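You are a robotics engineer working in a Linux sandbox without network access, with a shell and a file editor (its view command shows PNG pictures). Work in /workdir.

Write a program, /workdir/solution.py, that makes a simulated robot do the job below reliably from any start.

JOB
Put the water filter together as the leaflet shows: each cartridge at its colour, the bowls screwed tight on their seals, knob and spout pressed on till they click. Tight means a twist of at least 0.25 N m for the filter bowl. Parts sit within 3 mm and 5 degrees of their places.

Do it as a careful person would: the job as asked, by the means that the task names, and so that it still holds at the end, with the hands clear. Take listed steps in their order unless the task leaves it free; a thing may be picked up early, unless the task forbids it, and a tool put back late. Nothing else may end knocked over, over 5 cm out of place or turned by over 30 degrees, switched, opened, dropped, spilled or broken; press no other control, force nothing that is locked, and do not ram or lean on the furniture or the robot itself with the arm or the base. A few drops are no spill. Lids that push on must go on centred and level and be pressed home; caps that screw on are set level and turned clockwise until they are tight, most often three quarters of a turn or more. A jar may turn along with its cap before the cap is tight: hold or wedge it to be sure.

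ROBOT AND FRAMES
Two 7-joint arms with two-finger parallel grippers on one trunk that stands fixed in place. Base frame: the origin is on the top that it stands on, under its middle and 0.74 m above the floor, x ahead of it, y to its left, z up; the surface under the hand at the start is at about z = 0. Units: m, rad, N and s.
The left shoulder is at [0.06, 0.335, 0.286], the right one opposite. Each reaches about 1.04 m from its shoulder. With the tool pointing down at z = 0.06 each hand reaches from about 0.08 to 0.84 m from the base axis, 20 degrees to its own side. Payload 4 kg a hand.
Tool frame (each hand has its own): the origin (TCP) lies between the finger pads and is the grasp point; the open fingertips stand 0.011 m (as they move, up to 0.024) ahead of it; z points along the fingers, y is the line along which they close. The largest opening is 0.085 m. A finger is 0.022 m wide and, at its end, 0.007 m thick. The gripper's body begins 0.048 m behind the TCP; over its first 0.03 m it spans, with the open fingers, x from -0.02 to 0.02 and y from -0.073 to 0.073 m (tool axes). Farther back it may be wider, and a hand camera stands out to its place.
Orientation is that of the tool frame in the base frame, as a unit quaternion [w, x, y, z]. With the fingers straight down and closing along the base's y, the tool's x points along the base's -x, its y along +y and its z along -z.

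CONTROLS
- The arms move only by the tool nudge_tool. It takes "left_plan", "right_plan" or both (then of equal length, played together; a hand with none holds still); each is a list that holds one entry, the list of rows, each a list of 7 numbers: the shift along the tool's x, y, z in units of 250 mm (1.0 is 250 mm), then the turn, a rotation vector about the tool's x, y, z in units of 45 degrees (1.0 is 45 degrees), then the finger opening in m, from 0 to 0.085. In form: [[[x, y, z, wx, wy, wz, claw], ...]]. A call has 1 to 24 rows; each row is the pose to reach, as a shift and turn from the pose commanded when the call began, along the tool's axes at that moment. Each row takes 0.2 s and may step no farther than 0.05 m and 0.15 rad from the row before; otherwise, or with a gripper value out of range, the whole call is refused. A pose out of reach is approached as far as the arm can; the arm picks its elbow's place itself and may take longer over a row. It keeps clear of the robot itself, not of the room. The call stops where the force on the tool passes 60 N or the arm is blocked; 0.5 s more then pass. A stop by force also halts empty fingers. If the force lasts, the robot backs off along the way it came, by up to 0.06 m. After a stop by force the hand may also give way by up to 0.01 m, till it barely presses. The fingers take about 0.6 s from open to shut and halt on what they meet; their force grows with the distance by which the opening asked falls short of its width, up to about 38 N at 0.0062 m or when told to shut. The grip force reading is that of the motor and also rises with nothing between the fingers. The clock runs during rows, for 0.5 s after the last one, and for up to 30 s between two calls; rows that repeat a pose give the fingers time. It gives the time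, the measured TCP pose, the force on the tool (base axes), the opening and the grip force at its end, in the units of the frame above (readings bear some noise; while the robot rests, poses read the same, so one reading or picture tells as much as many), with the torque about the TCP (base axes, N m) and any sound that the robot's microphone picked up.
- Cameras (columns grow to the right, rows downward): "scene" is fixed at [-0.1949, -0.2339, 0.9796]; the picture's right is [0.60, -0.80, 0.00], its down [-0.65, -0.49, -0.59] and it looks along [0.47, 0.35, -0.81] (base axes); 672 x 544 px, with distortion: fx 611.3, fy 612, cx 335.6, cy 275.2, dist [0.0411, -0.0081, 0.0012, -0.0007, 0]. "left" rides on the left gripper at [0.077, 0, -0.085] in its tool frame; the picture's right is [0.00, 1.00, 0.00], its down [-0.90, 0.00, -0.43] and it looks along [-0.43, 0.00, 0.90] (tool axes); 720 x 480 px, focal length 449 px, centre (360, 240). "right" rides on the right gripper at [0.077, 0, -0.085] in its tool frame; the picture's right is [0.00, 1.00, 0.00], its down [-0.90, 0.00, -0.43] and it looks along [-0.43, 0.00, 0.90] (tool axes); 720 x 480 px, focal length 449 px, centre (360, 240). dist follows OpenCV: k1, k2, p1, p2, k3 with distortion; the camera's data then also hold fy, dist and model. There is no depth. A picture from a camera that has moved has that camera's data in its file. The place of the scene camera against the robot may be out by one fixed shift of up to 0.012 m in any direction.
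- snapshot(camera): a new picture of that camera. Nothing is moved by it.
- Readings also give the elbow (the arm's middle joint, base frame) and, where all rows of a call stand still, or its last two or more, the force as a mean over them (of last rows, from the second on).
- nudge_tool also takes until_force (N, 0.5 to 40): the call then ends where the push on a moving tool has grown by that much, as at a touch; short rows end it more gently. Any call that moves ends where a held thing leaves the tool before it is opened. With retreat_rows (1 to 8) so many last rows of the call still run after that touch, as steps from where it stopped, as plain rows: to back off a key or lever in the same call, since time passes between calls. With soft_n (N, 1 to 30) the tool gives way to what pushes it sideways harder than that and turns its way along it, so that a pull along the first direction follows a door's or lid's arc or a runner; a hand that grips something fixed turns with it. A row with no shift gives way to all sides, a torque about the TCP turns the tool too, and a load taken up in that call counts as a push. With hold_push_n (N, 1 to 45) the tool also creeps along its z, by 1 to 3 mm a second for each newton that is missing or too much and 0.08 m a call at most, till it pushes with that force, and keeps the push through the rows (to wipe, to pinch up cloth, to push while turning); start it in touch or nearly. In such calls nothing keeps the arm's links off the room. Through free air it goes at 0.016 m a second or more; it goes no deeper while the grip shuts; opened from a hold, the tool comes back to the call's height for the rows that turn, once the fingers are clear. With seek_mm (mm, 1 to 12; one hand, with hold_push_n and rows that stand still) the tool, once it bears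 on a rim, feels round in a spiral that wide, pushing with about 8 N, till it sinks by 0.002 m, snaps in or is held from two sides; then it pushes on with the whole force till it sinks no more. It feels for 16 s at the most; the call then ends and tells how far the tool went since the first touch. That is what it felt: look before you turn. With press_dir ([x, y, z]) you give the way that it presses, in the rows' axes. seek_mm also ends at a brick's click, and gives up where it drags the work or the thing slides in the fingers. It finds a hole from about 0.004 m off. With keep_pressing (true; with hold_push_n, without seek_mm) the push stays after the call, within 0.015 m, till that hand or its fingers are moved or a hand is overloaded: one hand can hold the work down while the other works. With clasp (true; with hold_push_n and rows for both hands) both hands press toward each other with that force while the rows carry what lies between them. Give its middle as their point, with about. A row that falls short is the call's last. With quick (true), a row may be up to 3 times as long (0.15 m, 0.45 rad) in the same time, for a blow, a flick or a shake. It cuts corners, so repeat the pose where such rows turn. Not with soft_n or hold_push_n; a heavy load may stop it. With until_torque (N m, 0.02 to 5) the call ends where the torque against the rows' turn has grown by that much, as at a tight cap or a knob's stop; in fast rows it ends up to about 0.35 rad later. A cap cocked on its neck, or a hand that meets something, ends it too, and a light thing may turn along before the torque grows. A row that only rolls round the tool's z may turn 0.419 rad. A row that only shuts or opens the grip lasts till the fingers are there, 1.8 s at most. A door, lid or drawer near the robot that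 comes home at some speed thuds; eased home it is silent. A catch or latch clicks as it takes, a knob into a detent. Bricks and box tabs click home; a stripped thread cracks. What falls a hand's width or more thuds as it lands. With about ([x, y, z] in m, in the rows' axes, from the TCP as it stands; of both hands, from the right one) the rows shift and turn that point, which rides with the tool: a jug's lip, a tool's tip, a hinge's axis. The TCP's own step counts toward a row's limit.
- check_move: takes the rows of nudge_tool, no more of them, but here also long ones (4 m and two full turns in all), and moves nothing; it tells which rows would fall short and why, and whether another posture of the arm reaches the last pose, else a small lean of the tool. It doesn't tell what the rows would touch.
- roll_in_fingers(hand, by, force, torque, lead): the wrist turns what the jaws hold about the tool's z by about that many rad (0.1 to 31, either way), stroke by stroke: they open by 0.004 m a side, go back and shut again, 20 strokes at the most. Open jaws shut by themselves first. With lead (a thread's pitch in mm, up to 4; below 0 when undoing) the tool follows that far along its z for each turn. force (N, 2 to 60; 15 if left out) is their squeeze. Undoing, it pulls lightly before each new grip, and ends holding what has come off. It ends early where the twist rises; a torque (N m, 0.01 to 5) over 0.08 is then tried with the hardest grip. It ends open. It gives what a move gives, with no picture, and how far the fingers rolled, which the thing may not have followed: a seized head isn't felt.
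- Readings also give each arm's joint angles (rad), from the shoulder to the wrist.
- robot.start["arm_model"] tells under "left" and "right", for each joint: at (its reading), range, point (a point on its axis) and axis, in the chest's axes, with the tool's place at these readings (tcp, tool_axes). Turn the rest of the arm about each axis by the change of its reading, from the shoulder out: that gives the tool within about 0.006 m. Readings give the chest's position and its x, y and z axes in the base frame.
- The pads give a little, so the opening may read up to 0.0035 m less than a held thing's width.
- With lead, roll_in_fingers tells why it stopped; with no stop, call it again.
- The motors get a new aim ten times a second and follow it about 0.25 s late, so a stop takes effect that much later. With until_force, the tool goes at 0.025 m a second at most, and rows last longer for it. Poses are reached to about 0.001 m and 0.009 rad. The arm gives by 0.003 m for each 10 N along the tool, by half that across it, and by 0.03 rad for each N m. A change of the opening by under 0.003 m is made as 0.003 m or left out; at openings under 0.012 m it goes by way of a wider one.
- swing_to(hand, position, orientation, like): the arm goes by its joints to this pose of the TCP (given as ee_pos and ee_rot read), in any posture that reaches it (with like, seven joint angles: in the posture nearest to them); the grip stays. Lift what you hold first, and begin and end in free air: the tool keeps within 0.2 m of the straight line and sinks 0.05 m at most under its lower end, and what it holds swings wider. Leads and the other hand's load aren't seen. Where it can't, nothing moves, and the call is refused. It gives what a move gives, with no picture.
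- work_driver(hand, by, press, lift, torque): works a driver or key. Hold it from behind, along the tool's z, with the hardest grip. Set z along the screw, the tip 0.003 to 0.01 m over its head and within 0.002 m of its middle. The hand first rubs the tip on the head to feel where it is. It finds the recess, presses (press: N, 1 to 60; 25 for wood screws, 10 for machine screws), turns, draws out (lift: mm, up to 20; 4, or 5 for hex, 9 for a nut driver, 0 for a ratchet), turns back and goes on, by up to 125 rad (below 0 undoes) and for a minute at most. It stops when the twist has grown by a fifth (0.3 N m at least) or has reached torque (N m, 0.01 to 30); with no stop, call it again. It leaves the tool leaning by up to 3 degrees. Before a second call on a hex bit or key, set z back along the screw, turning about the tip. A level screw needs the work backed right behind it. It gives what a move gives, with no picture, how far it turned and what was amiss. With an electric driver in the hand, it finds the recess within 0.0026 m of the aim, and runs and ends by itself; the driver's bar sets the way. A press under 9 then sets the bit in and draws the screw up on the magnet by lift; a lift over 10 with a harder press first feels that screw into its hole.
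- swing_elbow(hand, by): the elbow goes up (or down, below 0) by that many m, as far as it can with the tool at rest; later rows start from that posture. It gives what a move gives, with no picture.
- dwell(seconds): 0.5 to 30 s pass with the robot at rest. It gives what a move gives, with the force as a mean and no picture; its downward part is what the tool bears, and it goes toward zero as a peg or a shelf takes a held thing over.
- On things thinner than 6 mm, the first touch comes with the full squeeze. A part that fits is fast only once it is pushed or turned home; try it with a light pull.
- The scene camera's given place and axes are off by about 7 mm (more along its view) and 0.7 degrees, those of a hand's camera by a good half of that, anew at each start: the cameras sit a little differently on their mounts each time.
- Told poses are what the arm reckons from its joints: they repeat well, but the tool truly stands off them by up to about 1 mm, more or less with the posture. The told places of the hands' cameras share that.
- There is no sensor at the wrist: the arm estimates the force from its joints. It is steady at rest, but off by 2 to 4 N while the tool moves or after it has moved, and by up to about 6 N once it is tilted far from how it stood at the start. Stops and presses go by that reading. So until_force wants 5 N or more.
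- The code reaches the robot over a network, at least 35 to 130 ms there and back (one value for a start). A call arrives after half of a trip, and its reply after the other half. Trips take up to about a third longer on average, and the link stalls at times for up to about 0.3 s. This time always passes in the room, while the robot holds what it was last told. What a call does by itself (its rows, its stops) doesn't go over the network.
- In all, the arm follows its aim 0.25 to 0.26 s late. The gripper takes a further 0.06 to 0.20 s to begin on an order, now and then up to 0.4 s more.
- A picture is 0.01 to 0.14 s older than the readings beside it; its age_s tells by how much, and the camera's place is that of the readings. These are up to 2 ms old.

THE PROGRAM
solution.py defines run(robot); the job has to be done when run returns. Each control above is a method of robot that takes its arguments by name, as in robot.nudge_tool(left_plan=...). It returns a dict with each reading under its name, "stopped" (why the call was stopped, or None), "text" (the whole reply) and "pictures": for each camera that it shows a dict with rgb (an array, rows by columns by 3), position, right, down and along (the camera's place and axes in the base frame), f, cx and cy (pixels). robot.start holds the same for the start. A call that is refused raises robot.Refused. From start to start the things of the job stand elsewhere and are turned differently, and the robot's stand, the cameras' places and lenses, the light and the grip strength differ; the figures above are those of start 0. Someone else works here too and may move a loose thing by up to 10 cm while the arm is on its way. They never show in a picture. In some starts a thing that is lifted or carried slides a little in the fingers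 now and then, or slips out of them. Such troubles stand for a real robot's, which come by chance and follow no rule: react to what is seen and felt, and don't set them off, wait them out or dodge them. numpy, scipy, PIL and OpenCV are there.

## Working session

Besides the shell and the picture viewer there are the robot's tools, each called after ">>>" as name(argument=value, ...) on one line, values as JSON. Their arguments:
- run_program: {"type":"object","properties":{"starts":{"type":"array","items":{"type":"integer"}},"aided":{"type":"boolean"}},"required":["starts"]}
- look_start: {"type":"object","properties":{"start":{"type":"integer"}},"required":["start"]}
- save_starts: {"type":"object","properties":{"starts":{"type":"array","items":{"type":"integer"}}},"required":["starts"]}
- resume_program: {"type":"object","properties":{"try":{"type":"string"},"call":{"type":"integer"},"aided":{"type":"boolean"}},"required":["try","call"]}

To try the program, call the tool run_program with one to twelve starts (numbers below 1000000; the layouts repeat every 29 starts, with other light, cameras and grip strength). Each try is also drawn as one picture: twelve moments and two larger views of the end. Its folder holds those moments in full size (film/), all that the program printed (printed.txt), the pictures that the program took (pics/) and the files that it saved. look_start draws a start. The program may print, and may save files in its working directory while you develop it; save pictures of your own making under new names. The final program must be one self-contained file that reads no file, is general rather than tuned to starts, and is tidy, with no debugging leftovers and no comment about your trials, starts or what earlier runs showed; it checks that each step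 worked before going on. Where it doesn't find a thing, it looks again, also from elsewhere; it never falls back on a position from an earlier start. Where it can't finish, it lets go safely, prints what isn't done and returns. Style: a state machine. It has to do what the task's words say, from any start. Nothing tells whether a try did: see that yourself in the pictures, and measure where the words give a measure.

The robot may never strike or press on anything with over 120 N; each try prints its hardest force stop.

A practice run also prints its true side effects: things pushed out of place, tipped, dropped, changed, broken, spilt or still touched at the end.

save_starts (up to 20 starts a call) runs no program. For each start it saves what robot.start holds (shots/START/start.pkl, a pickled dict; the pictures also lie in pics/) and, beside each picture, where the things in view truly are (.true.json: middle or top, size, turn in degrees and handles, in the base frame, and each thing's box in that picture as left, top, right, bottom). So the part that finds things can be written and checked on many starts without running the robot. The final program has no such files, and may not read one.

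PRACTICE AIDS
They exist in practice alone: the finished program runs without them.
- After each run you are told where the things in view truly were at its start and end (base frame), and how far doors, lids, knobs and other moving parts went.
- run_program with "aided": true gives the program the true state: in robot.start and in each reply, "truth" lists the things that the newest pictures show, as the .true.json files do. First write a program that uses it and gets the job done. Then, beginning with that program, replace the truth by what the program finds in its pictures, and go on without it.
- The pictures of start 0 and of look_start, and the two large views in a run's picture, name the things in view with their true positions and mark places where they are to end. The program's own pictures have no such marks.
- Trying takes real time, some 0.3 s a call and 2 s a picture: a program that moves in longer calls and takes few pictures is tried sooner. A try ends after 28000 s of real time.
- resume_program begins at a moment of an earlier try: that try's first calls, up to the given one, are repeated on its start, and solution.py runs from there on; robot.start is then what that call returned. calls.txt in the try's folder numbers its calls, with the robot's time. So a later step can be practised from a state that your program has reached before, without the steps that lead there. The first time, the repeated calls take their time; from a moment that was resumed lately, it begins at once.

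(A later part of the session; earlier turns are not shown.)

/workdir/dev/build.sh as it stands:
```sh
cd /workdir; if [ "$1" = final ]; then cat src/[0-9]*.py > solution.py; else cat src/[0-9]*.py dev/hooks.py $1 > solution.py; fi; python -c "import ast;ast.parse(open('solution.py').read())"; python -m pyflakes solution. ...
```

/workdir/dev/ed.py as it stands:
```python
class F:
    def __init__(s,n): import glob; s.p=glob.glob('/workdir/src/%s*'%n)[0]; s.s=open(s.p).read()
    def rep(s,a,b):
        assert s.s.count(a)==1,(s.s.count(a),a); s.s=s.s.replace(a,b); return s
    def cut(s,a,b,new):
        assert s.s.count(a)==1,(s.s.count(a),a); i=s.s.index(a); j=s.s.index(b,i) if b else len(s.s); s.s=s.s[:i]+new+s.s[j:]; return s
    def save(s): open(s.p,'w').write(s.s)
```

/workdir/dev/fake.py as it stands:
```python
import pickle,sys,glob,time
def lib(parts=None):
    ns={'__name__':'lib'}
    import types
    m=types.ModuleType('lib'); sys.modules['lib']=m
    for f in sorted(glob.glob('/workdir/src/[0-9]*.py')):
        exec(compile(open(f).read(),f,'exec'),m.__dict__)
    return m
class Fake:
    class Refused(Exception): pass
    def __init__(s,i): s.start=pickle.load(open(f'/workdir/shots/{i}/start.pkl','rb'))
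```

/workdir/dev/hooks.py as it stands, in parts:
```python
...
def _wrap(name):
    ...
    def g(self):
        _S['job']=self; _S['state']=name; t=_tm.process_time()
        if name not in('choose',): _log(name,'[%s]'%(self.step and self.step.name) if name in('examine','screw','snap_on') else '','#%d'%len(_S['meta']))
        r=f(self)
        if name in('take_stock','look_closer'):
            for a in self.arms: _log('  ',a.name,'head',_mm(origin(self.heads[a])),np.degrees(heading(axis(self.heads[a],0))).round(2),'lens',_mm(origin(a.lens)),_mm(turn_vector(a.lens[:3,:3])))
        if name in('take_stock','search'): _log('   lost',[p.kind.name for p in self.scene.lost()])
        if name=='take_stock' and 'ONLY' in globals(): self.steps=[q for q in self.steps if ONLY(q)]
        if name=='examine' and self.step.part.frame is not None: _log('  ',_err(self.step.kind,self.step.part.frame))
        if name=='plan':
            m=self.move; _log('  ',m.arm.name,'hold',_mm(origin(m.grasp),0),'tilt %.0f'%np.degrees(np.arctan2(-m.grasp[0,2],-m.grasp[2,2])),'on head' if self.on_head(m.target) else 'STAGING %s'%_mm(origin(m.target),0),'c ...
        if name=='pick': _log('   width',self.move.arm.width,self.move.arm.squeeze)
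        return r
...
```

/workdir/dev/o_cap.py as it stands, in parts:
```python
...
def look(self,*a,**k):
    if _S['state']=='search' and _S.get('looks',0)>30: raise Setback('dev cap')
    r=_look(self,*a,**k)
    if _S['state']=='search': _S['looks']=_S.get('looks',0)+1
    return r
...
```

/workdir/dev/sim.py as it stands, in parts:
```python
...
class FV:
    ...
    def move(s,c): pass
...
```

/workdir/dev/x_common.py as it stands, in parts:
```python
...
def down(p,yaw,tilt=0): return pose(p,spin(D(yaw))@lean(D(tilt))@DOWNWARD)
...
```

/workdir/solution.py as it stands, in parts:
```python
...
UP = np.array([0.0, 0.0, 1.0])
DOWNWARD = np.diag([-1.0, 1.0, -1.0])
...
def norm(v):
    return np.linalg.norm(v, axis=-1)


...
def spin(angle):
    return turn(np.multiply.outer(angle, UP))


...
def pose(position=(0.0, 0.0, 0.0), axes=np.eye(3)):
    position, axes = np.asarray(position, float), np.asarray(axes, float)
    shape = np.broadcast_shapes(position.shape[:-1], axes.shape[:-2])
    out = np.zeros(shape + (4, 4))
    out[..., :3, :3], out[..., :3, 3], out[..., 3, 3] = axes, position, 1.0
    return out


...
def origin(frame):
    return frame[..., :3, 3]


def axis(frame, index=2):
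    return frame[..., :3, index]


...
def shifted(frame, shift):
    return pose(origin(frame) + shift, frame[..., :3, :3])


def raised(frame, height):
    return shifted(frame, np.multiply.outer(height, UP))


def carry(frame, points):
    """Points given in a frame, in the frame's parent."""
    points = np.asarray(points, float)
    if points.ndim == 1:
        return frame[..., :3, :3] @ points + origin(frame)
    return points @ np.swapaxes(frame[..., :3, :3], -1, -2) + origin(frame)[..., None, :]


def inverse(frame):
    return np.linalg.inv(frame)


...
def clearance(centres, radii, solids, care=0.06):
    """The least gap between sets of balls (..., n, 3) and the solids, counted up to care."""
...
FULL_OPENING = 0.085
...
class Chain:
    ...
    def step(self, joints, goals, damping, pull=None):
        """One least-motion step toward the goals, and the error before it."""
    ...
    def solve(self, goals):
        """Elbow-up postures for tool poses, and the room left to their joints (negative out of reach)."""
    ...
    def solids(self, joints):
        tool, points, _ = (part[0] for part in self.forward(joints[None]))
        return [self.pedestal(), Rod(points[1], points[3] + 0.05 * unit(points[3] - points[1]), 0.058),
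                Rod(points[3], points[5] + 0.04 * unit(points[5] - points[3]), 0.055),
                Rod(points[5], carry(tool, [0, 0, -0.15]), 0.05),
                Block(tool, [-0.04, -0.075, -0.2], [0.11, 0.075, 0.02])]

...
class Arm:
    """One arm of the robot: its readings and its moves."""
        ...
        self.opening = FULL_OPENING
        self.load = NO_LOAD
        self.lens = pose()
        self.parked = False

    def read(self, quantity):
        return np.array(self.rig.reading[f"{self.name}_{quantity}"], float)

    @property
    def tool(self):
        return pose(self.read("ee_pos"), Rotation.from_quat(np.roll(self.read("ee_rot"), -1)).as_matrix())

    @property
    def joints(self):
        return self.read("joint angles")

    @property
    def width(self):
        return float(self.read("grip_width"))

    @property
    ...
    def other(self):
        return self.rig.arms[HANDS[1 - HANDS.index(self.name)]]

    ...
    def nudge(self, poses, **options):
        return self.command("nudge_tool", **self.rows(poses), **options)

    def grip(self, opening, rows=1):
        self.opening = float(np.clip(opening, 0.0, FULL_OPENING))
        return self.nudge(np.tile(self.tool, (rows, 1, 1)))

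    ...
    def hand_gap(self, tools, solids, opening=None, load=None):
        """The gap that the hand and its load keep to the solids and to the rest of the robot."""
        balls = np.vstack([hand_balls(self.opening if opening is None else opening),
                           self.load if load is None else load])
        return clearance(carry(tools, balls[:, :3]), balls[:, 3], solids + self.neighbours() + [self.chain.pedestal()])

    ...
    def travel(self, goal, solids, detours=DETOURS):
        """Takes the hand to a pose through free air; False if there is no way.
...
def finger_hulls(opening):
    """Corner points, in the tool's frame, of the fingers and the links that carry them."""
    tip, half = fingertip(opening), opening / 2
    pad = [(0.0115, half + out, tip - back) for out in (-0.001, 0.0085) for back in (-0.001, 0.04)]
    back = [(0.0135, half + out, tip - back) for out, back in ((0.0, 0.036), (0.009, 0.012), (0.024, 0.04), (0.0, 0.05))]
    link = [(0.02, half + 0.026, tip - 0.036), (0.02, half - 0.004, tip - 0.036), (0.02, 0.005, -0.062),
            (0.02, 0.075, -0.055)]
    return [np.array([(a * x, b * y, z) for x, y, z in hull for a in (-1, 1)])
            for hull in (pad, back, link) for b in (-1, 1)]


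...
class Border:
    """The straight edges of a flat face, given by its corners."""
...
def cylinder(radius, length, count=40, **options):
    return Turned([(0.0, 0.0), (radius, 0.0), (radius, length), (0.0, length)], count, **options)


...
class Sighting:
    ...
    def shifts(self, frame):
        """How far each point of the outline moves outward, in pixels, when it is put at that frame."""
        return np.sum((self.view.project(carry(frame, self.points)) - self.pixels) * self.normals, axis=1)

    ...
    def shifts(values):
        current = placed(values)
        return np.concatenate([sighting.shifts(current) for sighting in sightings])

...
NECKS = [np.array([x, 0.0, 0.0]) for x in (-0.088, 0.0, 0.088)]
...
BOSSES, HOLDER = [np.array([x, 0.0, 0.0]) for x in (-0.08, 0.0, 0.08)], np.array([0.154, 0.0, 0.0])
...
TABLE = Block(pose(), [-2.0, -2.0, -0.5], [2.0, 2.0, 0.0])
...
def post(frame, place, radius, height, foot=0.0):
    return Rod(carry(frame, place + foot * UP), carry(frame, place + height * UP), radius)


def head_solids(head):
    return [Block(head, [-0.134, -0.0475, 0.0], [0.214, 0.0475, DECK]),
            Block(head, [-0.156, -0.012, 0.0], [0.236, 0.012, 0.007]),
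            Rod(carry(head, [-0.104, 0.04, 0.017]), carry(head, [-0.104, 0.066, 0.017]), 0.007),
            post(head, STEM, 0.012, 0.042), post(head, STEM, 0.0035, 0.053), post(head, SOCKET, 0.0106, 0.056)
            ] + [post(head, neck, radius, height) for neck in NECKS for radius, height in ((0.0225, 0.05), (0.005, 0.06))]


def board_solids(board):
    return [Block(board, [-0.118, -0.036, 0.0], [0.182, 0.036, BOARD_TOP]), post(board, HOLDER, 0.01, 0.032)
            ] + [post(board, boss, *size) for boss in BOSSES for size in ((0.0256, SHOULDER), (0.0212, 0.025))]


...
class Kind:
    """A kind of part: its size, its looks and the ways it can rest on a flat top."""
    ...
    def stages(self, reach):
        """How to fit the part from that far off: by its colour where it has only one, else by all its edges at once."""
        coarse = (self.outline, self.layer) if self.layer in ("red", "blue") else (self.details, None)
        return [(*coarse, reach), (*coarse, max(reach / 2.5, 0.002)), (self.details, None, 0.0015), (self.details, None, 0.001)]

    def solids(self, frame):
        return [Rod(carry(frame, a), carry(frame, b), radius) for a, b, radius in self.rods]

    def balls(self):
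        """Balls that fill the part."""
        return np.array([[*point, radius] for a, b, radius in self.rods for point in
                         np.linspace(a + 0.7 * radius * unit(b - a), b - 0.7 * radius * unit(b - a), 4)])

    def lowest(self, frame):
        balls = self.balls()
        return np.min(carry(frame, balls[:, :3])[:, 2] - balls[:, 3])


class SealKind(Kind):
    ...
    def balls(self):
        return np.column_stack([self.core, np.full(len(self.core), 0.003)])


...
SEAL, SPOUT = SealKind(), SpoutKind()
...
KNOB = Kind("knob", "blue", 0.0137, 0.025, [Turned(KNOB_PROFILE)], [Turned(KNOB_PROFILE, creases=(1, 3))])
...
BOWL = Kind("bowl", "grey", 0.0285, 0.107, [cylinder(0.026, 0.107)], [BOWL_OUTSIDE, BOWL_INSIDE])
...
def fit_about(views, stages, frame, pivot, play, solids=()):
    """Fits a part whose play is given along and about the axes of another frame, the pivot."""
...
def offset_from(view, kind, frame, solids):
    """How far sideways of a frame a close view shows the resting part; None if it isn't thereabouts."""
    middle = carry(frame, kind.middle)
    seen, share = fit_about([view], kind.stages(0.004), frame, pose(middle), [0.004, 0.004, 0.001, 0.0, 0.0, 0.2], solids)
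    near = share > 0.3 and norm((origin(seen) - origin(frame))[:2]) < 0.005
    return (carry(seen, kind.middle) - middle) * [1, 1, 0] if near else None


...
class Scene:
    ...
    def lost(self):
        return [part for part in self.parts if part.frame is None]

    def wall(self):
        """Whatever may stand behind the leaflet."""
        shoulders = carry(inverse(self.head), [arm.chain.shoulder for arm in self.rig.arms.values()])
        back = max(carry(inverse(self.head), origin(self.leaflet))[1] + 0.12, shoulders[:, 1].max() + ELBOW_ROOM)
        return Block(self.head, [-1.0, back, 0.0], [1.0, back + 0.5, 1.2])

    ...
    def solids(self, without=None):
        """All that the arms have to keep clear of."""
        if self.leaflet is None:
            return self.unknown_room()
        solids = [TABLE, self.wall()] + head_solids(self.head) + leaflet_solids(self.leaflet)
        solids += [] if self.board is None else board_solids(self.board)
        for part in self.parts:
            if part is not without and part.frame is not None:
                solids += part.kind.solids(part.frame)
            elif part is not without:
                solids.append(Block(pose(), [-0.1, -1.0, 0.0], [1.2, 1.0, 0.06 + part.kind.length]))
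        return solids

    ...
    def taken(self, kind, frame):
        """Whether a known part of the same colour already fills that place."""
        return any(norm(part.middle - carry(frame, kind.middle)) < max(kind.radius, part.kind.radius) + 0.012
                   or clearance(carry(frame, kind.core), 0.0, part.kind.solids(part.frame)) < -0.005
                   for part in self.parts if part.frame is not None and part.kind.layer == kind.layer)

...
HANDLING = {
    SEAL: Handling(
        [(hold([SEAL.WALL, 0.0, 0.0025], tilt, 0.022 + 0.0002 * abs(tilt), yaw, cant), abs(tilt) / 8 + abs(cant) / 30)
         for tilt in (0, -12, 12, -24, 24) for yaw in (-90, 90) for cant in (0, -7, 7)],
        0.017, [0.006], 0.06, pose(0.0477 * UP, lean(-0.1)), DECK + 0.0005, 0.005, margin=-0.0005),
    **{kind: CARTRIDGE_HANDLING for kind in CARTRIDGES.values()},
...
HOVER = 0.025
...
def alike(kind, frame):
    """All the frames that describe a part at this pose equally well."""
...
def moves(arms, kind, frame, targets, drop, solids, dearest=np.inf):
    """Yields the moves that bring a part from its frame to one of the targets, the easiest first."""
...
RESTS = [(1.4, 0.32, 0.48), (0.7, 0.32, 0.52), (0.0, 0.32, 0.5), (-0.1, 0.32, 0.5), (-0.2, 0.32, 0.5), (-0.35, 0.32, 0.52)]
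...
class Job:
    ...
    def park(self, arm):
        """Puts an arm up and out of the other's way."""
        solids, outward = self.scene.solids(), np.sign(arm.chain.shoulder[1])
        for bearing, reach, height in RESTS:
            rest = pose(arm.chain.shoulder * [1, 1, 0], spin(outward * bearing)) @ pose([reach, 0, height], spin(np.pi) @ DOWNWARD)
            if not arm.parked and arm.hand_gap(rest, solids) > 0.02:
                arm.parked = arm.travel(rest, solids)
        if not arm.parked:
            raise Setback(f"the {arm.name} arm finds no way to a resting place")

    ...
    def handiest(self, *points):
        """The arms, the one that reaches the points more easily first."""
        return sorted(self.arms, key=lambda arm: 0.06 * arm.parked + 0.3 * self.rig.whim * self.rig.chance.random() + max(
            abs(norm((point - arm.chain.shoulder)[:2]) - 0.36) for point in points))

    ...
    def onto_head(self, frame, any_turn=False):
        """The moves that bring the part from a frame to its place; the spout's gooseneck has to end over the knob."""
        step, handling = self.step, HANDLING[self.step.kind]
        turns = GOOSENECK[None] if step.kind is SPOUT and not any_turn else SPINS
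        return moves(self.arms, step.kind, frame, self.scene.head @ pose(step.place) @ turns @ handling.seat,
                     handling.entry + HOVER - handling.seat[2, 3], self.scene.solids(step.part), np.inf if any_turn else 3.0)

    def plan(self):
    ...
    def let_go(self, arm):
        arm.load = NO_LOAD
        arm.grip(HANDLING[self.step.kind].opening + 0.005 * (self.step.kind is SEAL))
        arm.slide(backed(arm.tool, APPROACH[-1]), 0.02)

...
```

```bash
cd /workdir && awk 'length>120{print FILENAME":"FNR": "$0}' src/*.py; grep -n "rows=\|grip(.*, [0-9]" src/*.py; cp solution.py /tmp/before.py
```

```text
src/20_arm.py:379:         """The cost of holding each row of poses (k, n, 4, 4), endless where it can't be done, and the first postures."""
src/30_views.py:15:     back = [(0.0135, half + out, tip - back) for out, back in ((0.0, 0.036), (0.009, 0.012), (0.024, 0.04), (0.0, 0.05))]
src/32_outlines.py:36:             cosine = (self.profile[i] @ self.normals[i] - upward * eyes[..., 2]) / (across * norm(eyes[..., :2]) + 1e-12)
src/32_outlines.py:156:     stiffness = sum(slope.T * sighting.weights @ slope / sighting.span ** 2 for sighting, slope in zip(sightings, slopes))
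src/32_outlines.py:159:         spread = np.linalg.cholesky(np.linalg.inv(stiffness / weight * len(state) / (2 * width) ** 2 + np.eye(len(state)) / (2 * width)))
src/32_outlines.py:188:         return np.column_stack([shifts(state + 1e-3 * step) for step in np.eye(len(state))]) / 1e-3 - shifts(state)[:, None] / 1e-3
src/32_outlines.py:204:             state = state - np.linalg.solve(slope.T * trust @ slope + np.eye(len(state)), slope.T @ (trust * miss) + state)
src/40_things.py:27: LEAFLET_EDGES = [Border([(-0.21, 0, 0.265), (-0.21, -0.0965, 0), (0.21, -0.0965, 0), (0.21, 0, 0.265)], 0.03, (0, 1, 2))]
src/40_things.py:39:             ] + [post(head, neck, radius, height) for neck in NECKS for radius, height in ((0.0225, 0.05), (0.005, 0.06))]
src/40_things.py:73:         return [(*coarse, reach), (*coarse, max(reach / 2.5, 0.002)), (self.details, None, 0.0015), (self.details, None, 0.001)]
src/40_things.py:128:     return Kind(f"{colour} cartridge", "green" if colour == "green" else "grey", 0.018, 0.104, [cylinder(0.0177, 0.104)], [body])
src/40_things.py:137: BOWL_INSIDE = Turned([(0.0, 0.0), (0.0244, 0.0), (0.0244, 0.099), (0.019, 0.104), (0.0, 0.104)], creases=(1,), clear=True)
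src/45_finding.py:21:         frames = (pose(spots[:, None, None], spin(np.arange(90)[:, None] * np.pi / 45)) @ pose(-np.array(NECKS))).reshape(-1, 4, 4)
src/45_finding.py:74:                 held = sum(min(norm(origin(inverse(board) @ seal)[:2] - boss[:2]) for boss in BOSSES) < 0.006 for seal in seals)
src/45_finding.py:131:     seen, share = fit_about([view], kind.stages(0.004), frame, pose(middle), [0.004, 0.004, 0.001, 0.0, 0.0, 0.2], solids)
src/45_finding.py:258:     sure = kind not in (BOWL, KNOB) or all(rival < merit - 0.04 for rival, other in found if axis(other) @ axis(frame) < 0.8)
src/50_scene.py:8:     """One part: where it is (None while it is lost), whether it sits on the head, and how often it has given trouble."""
src/50_scene.py:41:         """Before the table is seen: the space above it, and a wall on every side at which no arm shows that there is none."""
src/50_scene.py:66:         others = [other for other in self.parts if other is not part and other.frame is not None and other.kind is not SEAL]
src/50_scene.py:86:         gaps = clearance(carry(frames, balls[:, :3]), balls[:, 3], [TABLE] + board_solids(self.board) + head_solids(self.head))
src/50_scene.py:143:             if part.frame is not None and not part.seated and part.kind.layer in layers and part.kind not in (SEAL, SPOUT):
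src/50_scene.py:148:         self.board = find_board(views, [part.frame for part in self.parts if part.kind is SEAL and part.frame is not None])
src/55_plans.py:39:         axial_holds((0.089, 0, 0, 0), (0.089, 15, 0, 0.2), (0.087, 30, 0, 0.4), (0.083, 40, 0, 0.7), (0.072, 50, 0, 0.6),
src/60_job.py:5: RESTS = [(1.4, 0.32, 0.48), (0.7, 0.32, 0.52), (0.0, 0.32, 0.5), (-0.1, 0.32, 0.5), (-0.2, 0.32, 0.5), (-0.35, 0.32, 0.52)]
src/60_job.py:60:             rest = pose(arm.chain.shoulder * [1, 1, 0], spin(outward * bearing)) @ pose([reach, 0, height], spin(np.pi) @ DOWNWARD)
src/60_job.py:104:         return sorted(self.arms, key=lambda arm: 0.06 * arm.parked + 0.3 * self.rig.whim * self.rig.chance.random() + max(
src/60_job.py:181:         """Looks for the parts that aren't known: from two sides where there is a hint of one, else all over the table."""
src/60_job.py:190:                 hints = [(merit, place) for merit, kind, place in scene.hints if any(part.kind is kind for part in scene.lost())
src/60_job.py:307:                      handling.entry + HOVER - handling.seat[2, 3], self.scene.solids(step.part), np.inf if any_turn else 3.0)
src/60_job.py:318:                     ways = list(itertools.islice(moves(self.arms, kind, part.frame, alike(kind, frame), 0.05, solids), 2))
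src/60_job.py:450:         """Brings the held part, tilted as in that frame, over a bare place; returns the tool's pose for setting it down."""
src/60_job.py:454:             goal = shifted(frame, spot - carry(frame, kind.middle) * [1, 1, 0] - kind.lowest(frame) * UP) @ self.move.grasp
src/60_job.py:455:             if arm.hand_gap(goal, solids[1:], HANDLING[kind].opening) > 0.008 and arm.travel(raised(goal, 0.035), solids):
src/60_job.py:474:             views.append(self.look(self.handiest(origin(home)), carry(home, kind.middle), 0.21 + kind.length / 2, tilt, views))
src/60_job.py:492:             cost = strain + 0.15 * np.abs(postures - arm.joints).sum(axis=1) + 0.2 * np.abs(postures[:, 6]) + 0.6 * arm.parked
src/20_arm.py:202:    def grip(self, opening, rows=1):
```

```bash
cd /workdir/dev && PYTHONPATH=. python - <<'EOF'
from ed import F
f=F('20')
f.rep('''"""The cost of holding each row of poses (k, n, 4, 4), endless where it can't be done, and the first postures."""''',
      '''"""The cost of holding each row of poses (k, n, 4, 4), endless where it can't be, and the first postures."""''')
f.rep('''    def grip(self, opening, rows=1):
        self.opening = float(np.clip(opening, 0.0, FULL_OPENING))
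        return self.nudge(np.tile(self.tool, (rows, 1, 1)))''','''    def grip(self, opening):
        self.opening = float(np.clip(opening, 0.0, FULL_OPENING))
        self.nudge(self.tool[None])''')
f.rep('''    @property
    def squeeze(self):
        return float(self.read("finger_force"))

''','')
f.save()
F('30').rep('''    back = [(0.0135, half + out, tip - back) for out, back in ((0.0, 0.036), (0.009, 0.012), (0.024, 0.04), (0.0, 0.05))]
''','''    heel = [(0.0135, half + out, tip - back)
            for out, back in ((0.0, 0.036), (0.009, 0.012), (0.024, 0.04), (0.0, 0.05))]
''').rep("for hull in (pad, back, link)","for hull in (pad, heel, link)").save()
f=F('32')
f.rep('''            cosine = (self.profile[i] @ self.normals[i] - upward * eyes[..., 2]) / (across * norm(eyes[..., :2]) + 1e-12)
''','''            offset = self.profile[i] @ self.normals[i] - upward * eyes[..., 2]
            cosine = offset / (across * norm(eyes[..., :2]) + 1e-12)
''')
f.rep('''    stiffness = sum(slope.T * sighting.weights @ slope / sighting.span ** 2 for sighting, slope in zip(sightings, slopes))
''','''    stiffness = sum(slope.T * sighting.weights @ slope / sighting.span ** 2
                    for sighting, slope in zip(sightings, slopes))
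''')
f.rep('''        spread = np.linalg.cholesky(np.linalg.inv(stiffness / weight * len(state) / (2 * width) ** 2 + np.eye(len(state)) / (2 * width)))
''','''        precision = stiffness / weight * len(state) / (2 * width) ** 2 + np.eye(len(state)) / (2 * width)
        spread = np.linalg.cholesky(np.linalg.inv(precision))
''')
f.rep('''        return np.column_stack([shifts(state + 1e-3 * step) for step in np.eye(len(state))]) / 1e-3 - shifts(state)[:, None] / 1e-3
''','''        nearby = np.column_stack([shifts(state + 1e-3 * step) for step in np.eye(len(state))])
        return (nearby - shifts(state)[:, None]) / 1e-3
''')
f.rep('''            state = state - np.linalg.solve(slope.T * trust @ slope + np.eye(len(state)), slope.T @ (trust * miss) + state)
''','''            curvature = slope.T * trust @ slope + np.eye(len(state))
            state = state - np.linalg.solve(curvature, slope.T @ (trust * miss) + state)
''')
f.save()
f=F('40')
f.rep('''LEAFLET_EDGES = [Border([(-0.21, 0, 0.265), (-0.21, -0.0965, 0), (0.21, -0.0965, 0), (0.21, 0, 0.265)], 0.03, (0, 1, 2))]
''','''LEAFLET_FACE = [(-0.21, 0, 0.265), (-0.21, -0.0965, 0), (0.21, -0.0965, 0), (0.21, 0, 0.265)]
LEAFLET_EDGES = [Border(LEAFLET_FACE, 0.03, (0, 1, 2))]
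''')
f.rep('''] + [post(head, neck, radius, height) for neck in NECKS for radius, height in ((0.0225, 0.05), (0.005, 0.06))]''',
      '''] + [post(head, neck, *size) for neck in NECKS for size in ((0.0225, 0.05), (0.005, 0.06))]''')
f.rep('''        return [(*coarse, reach), (*coarse, max(reach / 2.5, 0.002)), (self.details, None, 0.0015), (self.details, None, 0.001)]
''','''        return [(*coarse, reach), (*coarse, max(reach / 2.5, 0.002)),
                (self.details, None, 0.0015), (self.details, None, 0.001)]
''')
f.rep('''    return Kind(f"{colour} cartridge", "green" if colour == "green" else "grey", 0.018, 0.104, [cylinder(0.0177, 0.104)], [body])
''','''    layer = "green" if colour == "green" else "grey"
    return Kind(f"{colour} cartridge", layer, 0.018, 0.104, [cylinder(0.0177, 0.104)], [body])
''')
f.rep('''(0.019, 0.104), (0.0, 0.104)], creases=(1,), clear=True)''','''(0.019, 0.104), (0.0, 0.104)],
                     creases=(1,), clear=True)''')
f.save()
f=F('45')
f.rep('''        frames = (pose(spots[:, None, None], spin(np.arange(90)[:, None] * np.pi / 45)) @ pose(-np.array(NECKS))).reshape(-1, 4, 4)
''','''        necks = pose(spots[:, None, None], spin(np.arange(90)[:, None] * np.pi / 45))
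        frames = (necks @ pose(-np.array(NECKS))).reshape(-1, 4, 4)
''')
f.rep('''                held = sum(min(norm(origin(inverse(board) @ seal)[:2] - boss[:2]) for boss in BOSSES) < 0.006 for seal in seals)
''','''                held = sum(min(norm(origin(inverse(board) @ seal)[:2] - boss[:2]) for boss in BOSSES) < 0.006
                           for seal in seals)
''')
f.rep('''    middle = carry(frame, kind.middle)
    seen, share = fit_about([view], kind.stages(0.004), frame, pose(middle), [0.004, 0.004, 0.001, 0.0, 0.0, 0.2], solids)
''','''    middle, play = carry(frame, kind.middle), [0.004, 0.004, 0.001, 0.0, 0.0, 0.2]
    seen, share = fit_about([view], kind.stages(0.004), frame, pose(middle), play, solids)
''')
f.rep('''    sure = kind not in (BOWL, KNOB) or all(rival < merit - 0.04 for rival, other in found if axis(other) @ axis(frame) < 0.8)
''','''    rivals = [rival for rival, other in found if axis(other) @ axis(frame) < 0.8]
    sure = kind not in (BOWL, KNOB) or all(rival < merit - 0.04 for rival in rivals)
''')
f.save()
f=F('50')
f.rep('''"""One part: where it is (None while it is lost), whether it sits on the head, and how often it has given trouble."""''',
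      '''"""One part: where it is (None while it is lost), whether it sits on the head, and how often it gave trouble."""''')
f.rep('''"""Before the table is seen: the space above it, and a wall on every side at which no arm shows that there is none."""''',
      '''"""Before the table is seen: the space above it, and a wall on each side, unless an arm already is there."""''')
f.rep('''        others = [other for other in self.parts if other is not part and other.frame is not None and other.kind is not SEAL]
''','''        others = [other for other in self.known() if other is not part and other.kind is not SEAL]
''')
f.rep('''    def wall(self):''','''    def known(self):
        return [part for part in self.parts if part.frame is not None]

    def wall(self):''')
f.rep('''        gaps = clearance(carry(frames, balls[:, :3]), balls[:, 3], [TABLE] + board_solids(self.board) + head_solids(self.head))
''','''        bearers = [TABLE] + board_solids(self.board) + head_solids(self.head)
        gaps = clearance(carry(frames, balls[:, :3]), balls[:, 3], bearers)
''')
f.rep('''        for part in self.parts:
            if part.frame is not None and not part.seated and part.kind.layer in layers''','''        for part in self.known():
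            if not part.seated and part.kind.layer in layers''')
f.rep('''[part.frame for part in self.parts if part.kind is SEAL and part.frame is not None]''','''[part.frame for part in self.known() if part.kind is SEAL]''')
f.rep('''        for part in self.parts:
            if part.frame is not None and not part.seated:
                self.follow''','''        for part in self.known():
            if not part.seated:
                self.follow''')
f.rep('''for part in self.parts if part.frame is not None and part.kind.layer == kind.layer)''','''for part in self.known() if part.kind.layer == kind.layer)''')
f.save()
F('55').rep('''(0.083, 40, 0, 0.7), (0.072, 50, 0, 0.6),
                    (0.085, 50, 0, 0.7), (0.085, 62, 0, 1.1), (0.085, 75, 0, 1.6), (0.06, 90, 0, 2.0),
                    (0.03, 130, 0, 2.0), (0.018, 180, 0, 2.0), (0.092, 22, 0.006, 2.2), (0.09, 35, 0.012, 2.2),
                    (0.085, 60, 0.012, 2.2), (0.07, 85, 0.012, 2.6)),''','''(0.083, 40, 0, 0.7),
                    (0.072, 50, 0, 0.6), (0.085, 50, 0, 0.7), (0.085, 62, 0, 1.1), (0.085, 75, 0, 1.6),
                    (0.06, 90, 0, 2.0), (0.03, 130, 0, 2.0), (0.018, 180, 0, 2.0), (0.092, 22, 0.006, 2.2),
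                    (0.09, 35, 0.012, 2.2), (0.085, 60, 0.012, 2.2), (0.07, 85, 0.012, 2.6)),''').save()
f=F('60')
f.rep('''RESTS = [(1.4, 0.32, 0.48), (0.7, 0.32, 0.52), (0.0, 0.32, 0.5), (-0.1, 0.32, 0.5), (-0.2, 0.32, 0.5), (-0.35, 0.32, 0.52)]''',
      '''RESTS = [(1.4, 0.48), (0.7, 0.52), (0.0, 0.5), (-0.1, 0.5), (-0.2, 0.5), (-0.35, 0.52)]''')
f.rep('''        for bearing, reach, height in RESTS:
            rest = pose(arm.chain.shoulder * [1, 1, 0], spin(outward * bearing)) @ pose([reach, 0, height], spin(np.pi) @ DOWNWARD)
''','''        for bearing, height in RESTS:
            foot = pose(arm.chain.shoulder * [1, 1, 0], spin(outward * bearing))
            rest = foot @ pose([0.32, 0.0, height], spin(np.pi) @ DOWNWARD)
''')
f.rep('''        return sorted(self.arms, key=lambda arm: 0.06 * arm.parked + 0.3 * self.rig.whim * self.rig.chance.random() + max(
            abs(norm((point - arm.chain.shoulder)[:2]) - 0.36) for point in points))
''','''        def cost(arm):
            stretch = max(abs(norm((point - arm.chain.shoulder)[:2]) - 0.36) for point in points)
            return stretch + 0.06 * arm.parked + 0.3 * self.rig.whim * self.rig.chance.random()

        return sorted(self.arms, key=cost)
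''')
f.rep('''"""Looks for the parts that aren't known: from two sides where there is a hint of one, else all over the table."""''',
      '''"""Looks for the lost parts: from two sides where there is a hint of one, else all over the table."""''')
f.rep('''                hints = [(merit, place) for merit, kind, place in scene.hints if any(part.kind is kind for part in scene.lost())
                         and all(norm(place - other) > 0.05 for other in visited)]
''','''                wanted = [part.kind for part in scene.lost()]
                hints = [(merit, place) for merit, kind, place in scene.hints
                         if kind in wanted and all(norm(place - other) > 0.05 for other in visited)]
''')
f.rep('''        return moves(self.arms, step.kind, frame, self.scene.head @ pose(step.place) @ turns @ handling.seat,
                     handling.entry + HOVER - handling.seat[2, 3], self.scene.solids(step.part), np.inf if any_turn else 3.0)
''','''        targets = self.scene.head @ pose(step.place) @ turns @ handling.seat
        drop, dearest = handling.entry + HOVER - handling.seat[2, 3], np.inf if any_turn else 3.0
        return moves(self.arms, step.kind, frame, targets, drop, self.scene.solids(step.part), dearest)
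''')
f.rep('''                    ways = list(itertools.islice(moves(self.arms, kind, part.frame, alike(kind, frame), 0.05, solids), 2))
''','''                    ways = moves(self.arms, kind, part.frame, alike(kind, frame), 0.05, solids)
                    ways = list(itertools.islice(ways, 2))
''')
f.rep('''"""Brings the held part, tilted as in that frame, over a bare place; returns the tool's pose for setting it down."""''',
      '''"""Brings the held part, tilted as in that frame, over a bare place; returns the tool's pose down there."""''')
f.rep('''            goal = shifted(frame, spot - carry(frame, kind.middle) * [1, 1, 0] - kind.lowest(frame) * UP) @ self.move.grasp
            if arm.hand_gap(goal, solids[1:], HANDLING[kind].opening) > 0.008 and arm.travel(raised(goal, 0.035), solids):
''','''            foot = carry(frame, kind.middle) * [1, 1, 0] + kind.lowest(frame) * UP
            goal = shifted(frame, spot - foot) @ self.move.grasp
            roomy = arm.hand_gap(goal, solids[1:], HANDLING[kind].opening) > 0.008
            if roomy and arm.travel(raised(goal, 0.035), solids):
''')
f.rep('''            views.append(self.look(self.handiest(origin(home)), carry(home, kind.middle), 0.21 + kind.length / 2, tilt, views))
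''','''            arms, distance = self.handiest(origin(home)), 0.21 + kind.length / 2
            views.append(self.look(arms, carry(home, kind.middle), distance, tilt, views))
''')
f.rep('''            cost = strain + 0.15 * np.abs(postures - arm.joints).sum(axis=1) + 0.2 * np.abs(postures[:, 6]) + 0.6 * arm.parked
''','''            way = np.abs(postures - arm.joints).sum(axis=1)
            cost = strain + 0.15 * way + 0.2 * np.abs(postures[:, 6]) + 0.6 * arm.parked
''')
f.save()
EOF
cd /workdir; sed -i "s/self.move.arm.squeeze/self.move.arm.read('finger_force')/" dev/hooks.py; sh dev/build.sh final; awk 'length>120' solution.py; wc -l solution.py; grep -n "squeeze" dev/sim.py dev/fake.py dev/o_*.py; cat dev/o_cap.py; time python dev/sim.py 5 2>&1 | tail -5
```

```text
2256 solution.py
MOST_TRIES=5
_choose=Job.choose
def choose(self):
    return self.finish if self.rig.reading['clock']>2000 else _choose(self)
Job.choose=choose
_look=Job.look
def look(self,*a,**k):
    if _S['state']=='search' and _S.get('looks',0)>30: raise Setback('dev cap')
    r=_look(self,*a,**k)
    if _S['state']=='search': _S['looks']=_S.get('looks',0)+1
    return r
Job.look=look
5 None t 202 cpu 9 swings 31 wall 0.060 hand 0.060 [] ['Not done: seal at the white neck, seal at the green neck, seal at the black neck, white cartridge at the white neck, green cartridge at the green neck, black cartridge at the black neck, bowl at the white neck, bowl at the green neck, bowl at the black neck, knob, spout, finding the seal.']
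real	0m9.598s
user	0m9.438s
sys	0m0.188s
```

```bash
cd /workdir && cat dev/sim.py; grep -n "width" dev/fake.py
```

```text
# whole job on the kinematic robot with vision replaced by the truth
from kin import *
from v4 import shot_truth
import lib as L
KINDS={k.name:k for k in [SEAL,*CARTRIDGES.values(),BOWL,KNOB,SPOUT]}
HEADS=pickle.load(open('/workdir/dev/heads.pkl','rb'))
def world(n,rng=None):
    T=list({(t['name'],tuple(t['centre'])):t for t in shot_truth(n)}.values()); W={'parts':[]}
    get=lambda s:[t for t in T if s in t['name']]
    l=get('leaflet')[0]; W['leaflet']=pose(np.array(l['centre'])*[1,1,0],spin(np.radians(l['yaw'])))
    sp=get('spout')[0]; b=pose(np.array(sp['centre'])*[1,1,0],spin(np.radians(sp['yaw']-90)))@pose([-.154-.031,0,0])
    if get('board'): t=get('board')[0]; b=pose(np.array(t['centre'])*[1,1,0],spin(np.radians(t['yaw'])))@pose([-.032,0,0])
    W['board']=b
    P=[(SEAL,b@pose(x+SHOULDER*UP)) for x in BOSSES]
    for c,k in CARTRIDGES.items(): P.append((k,pose(np.array(get(c)[0]['centre'])*[1,1,0])))
    for t in get('bowl'):
        c=np.array(t['centre'])
        P.append((BOWL,(pose(c*[1,1,0]+BOWL.radius*UP,spin(np.radians(t['yaw']+90))@lean(-np.pi/2)) if 60<t['tilt']<120 else pose(c,lean(np.radians(t['tilt']))))@pose(-BOWL.middle)))
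    P.append((KNOB,pose(np.array(get('knob')[0]['centre'])*[1,1,0]) if get('knob') else b@pose([.23,-.03,0])))
    P.append((SPOUT,b@IN_HOLDER)); W['parts']=P
    if n in HEADS: W['head']=HEADS[n]
    else:
        C=[pose([x,y,0],spin(-np.pi/2)) for x in (.345,.395) for y in (.09,.14,.19,.24)]
        W['head']=max(C,key=lambda H:min(clearance(carry(f,k.balls()[:,:3]),k.balls()[:,3],head_solids(H)) for k,f in P)-.05*abs(carry(inverse(H),origin(b))[0]))
    if rng is not None:
        i=rng.integers(3,10); k,f=P[i]
        for _ in range(50):
            c=carry(f,k.middle)*[1,1,0]; a=rng.uniform(0,7); g=pose(c+rng.uniform(.04,.1)*np.array([np.cos(a),np.sin(a),0]),spin(rng.normal()*.6))@pose(-c)@f
            S=head_solids(W['head'])+board_solids(b)+leaflet_solids(W['leaflet'])+MAST+[s for j,(q,h) in enumerate(P) if j!=i for s in q.solids(h)]+[Rod([.06,y,0],[.06,y,.3],.06) for y in(-.335,.335)]
            if clearance(carry(g,k.balls()[:,:3]),k.balls()[:,3],S)>.01 and carry(g,k.middle)[0]>0: P[i]=(k,g); break
    return W
class FV:
    def __init__(s,arm): s.arm=arm; s.camera=arm.tool@CAMERA_MOUNT
    def shows(s,p,m): return np.ones(len(p),bool)
    def move(s,c): pass
def simulate(n,seed=None,verbose=False,edit=None):
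    W=world(n,None if seed is None else np.random.default_rng(seed))
    if edit: edit(W)
    k=Kin(n); j=Job(k); out=[]; S=j.scene; stats=dict(wall=1,hand=1)
    Arm.snapshot=lambda s:FV(s)
    L.find_head=lambda v:W['head']; L.find_leaflet=lambda v,h:W['leaflet']; L.fit=lambda v,s,f,*a,**kk:(W['head'],1.)
    L.neck_colours=lambda v,h:dict(zip(('white','green','black'),NECKS))
    def update(s,views,bar=0):
        if s.board is None:
            s.board=W['board']
            for p,(q,f) in zip(s.parts,W['parts']): p.frame=f
    Scene.update=update; Scene.follow_board=lambda s,v:None
    L.measure=lambda v,kind,f,s:(1.,f,True); L.in_sight=lambda *a:0; L.fit_in_hand=lambda v,t,kind,f:f; L.sits=lambda *a:True; L.hangs=lambda *a:False
    def say(*a):
        out.append(a[0])
        if verbose: print('   >>',*a)
    L.print=say
    real=Block(W['head'],[-1.5,.394,0],[1.5,1,1.2]); put=k.put
    def watch(h,q):
        q0=k.r[h+'_joint angles']; Q=np.linspace(q0,q,8) if watch.swing else q[None]; put(h,q); c=k.ch[h]
        stats['wall']=min(stats['wall'],clearance(c.link_balls(Q),.055,[real]).min())
        B=hand_balls(.085); stats['hand']=min(stats['hand'],clearance(carry(c.forward(Q)[0],B[:,:3]),B[:,3],[real]).min())
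    watch.swing=False; k.put=watch
    def feel(s,goal,force=6):
        short=0.012 if state[0]=='lower' else 0.008 if state[0] in('screw','snap_on') and s.opening==0 else 0
        s.arrive(s.slide(raised(goal,short),0.004),raised(goal,short)); return short
    Arm.feel=feel; state=['']
    f=j.survey; bad=0; t0=time.process_time(); notes=[]
    while f and bad<4:
        state[0]=f.__name__; t1=time.process_time()
        k.width=HANDLING[j.step.kind].widths[0] if j.step and state[0] in('pick','bring','lower','screw') else 0
        try:
            g=f()
            if state[0]=='plan':
                m=j.move; note='%s %s tilt %.0f %s cpu %.0f'%(j.step.name,m.arm.name,np.degrees(np.arctan2(-m.grasp[0,2],-m.grasp[2,2])),'' if j.on_head(m.target) else 'STAGING',time.process_time()-t1)
                if verbose: print('  ',note)
                if not j.on_head(m.target): notes.append('staged '+j.step.kind.name)
            f=g
        except Setback as e:
            say('%s: %s'%(state[0],e)); bad+=1
            if j.step: j.step.part.troubles+=1
            f=j.recover
    print(n,seed,'t %.0f cpu %.0f swings %d wall %.3f hand %.3f'%(k.r['clock'],time.process_time()-t0,k.swings,stats['wall'],stats['hand']),notes,[o for o in out if 'put together' not in o],flush=True)
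    return j
if __name__=='__main__':
    for a in sys.argv[1:]:
        if a!='-v': simulate(*[int(x) for x in a.split(':')],verbose='-v' in sys.argv)
```

```bash
cd /workdir && python - <<'EOF'
s=open('dev/sim.py').read()
s=s.replace("    Arm.feel=feel; state=['']\n","    Arm.feel=feel; state=['']\n    lg=j.let_go\n    def let_go(a): k.width=0; lg(a)\n    j.let_go=let_go\n")
open('dev/sim.py','w').write(s)
EOF
python dev/sim.py 5 20 2>&1 | tail -5; sh dev/build.sh final; md5sum solution.py
```

```text
5 None t 591 cpu 26 swings 54 wall 0.060 hand 0.060 [] []
20 None t 515 cpu 21 swings 31 wall 0.046 hand 0.035 [] []
af4b4bad809f5c76d3fdd7bd5e63dfd2  solution.py
```

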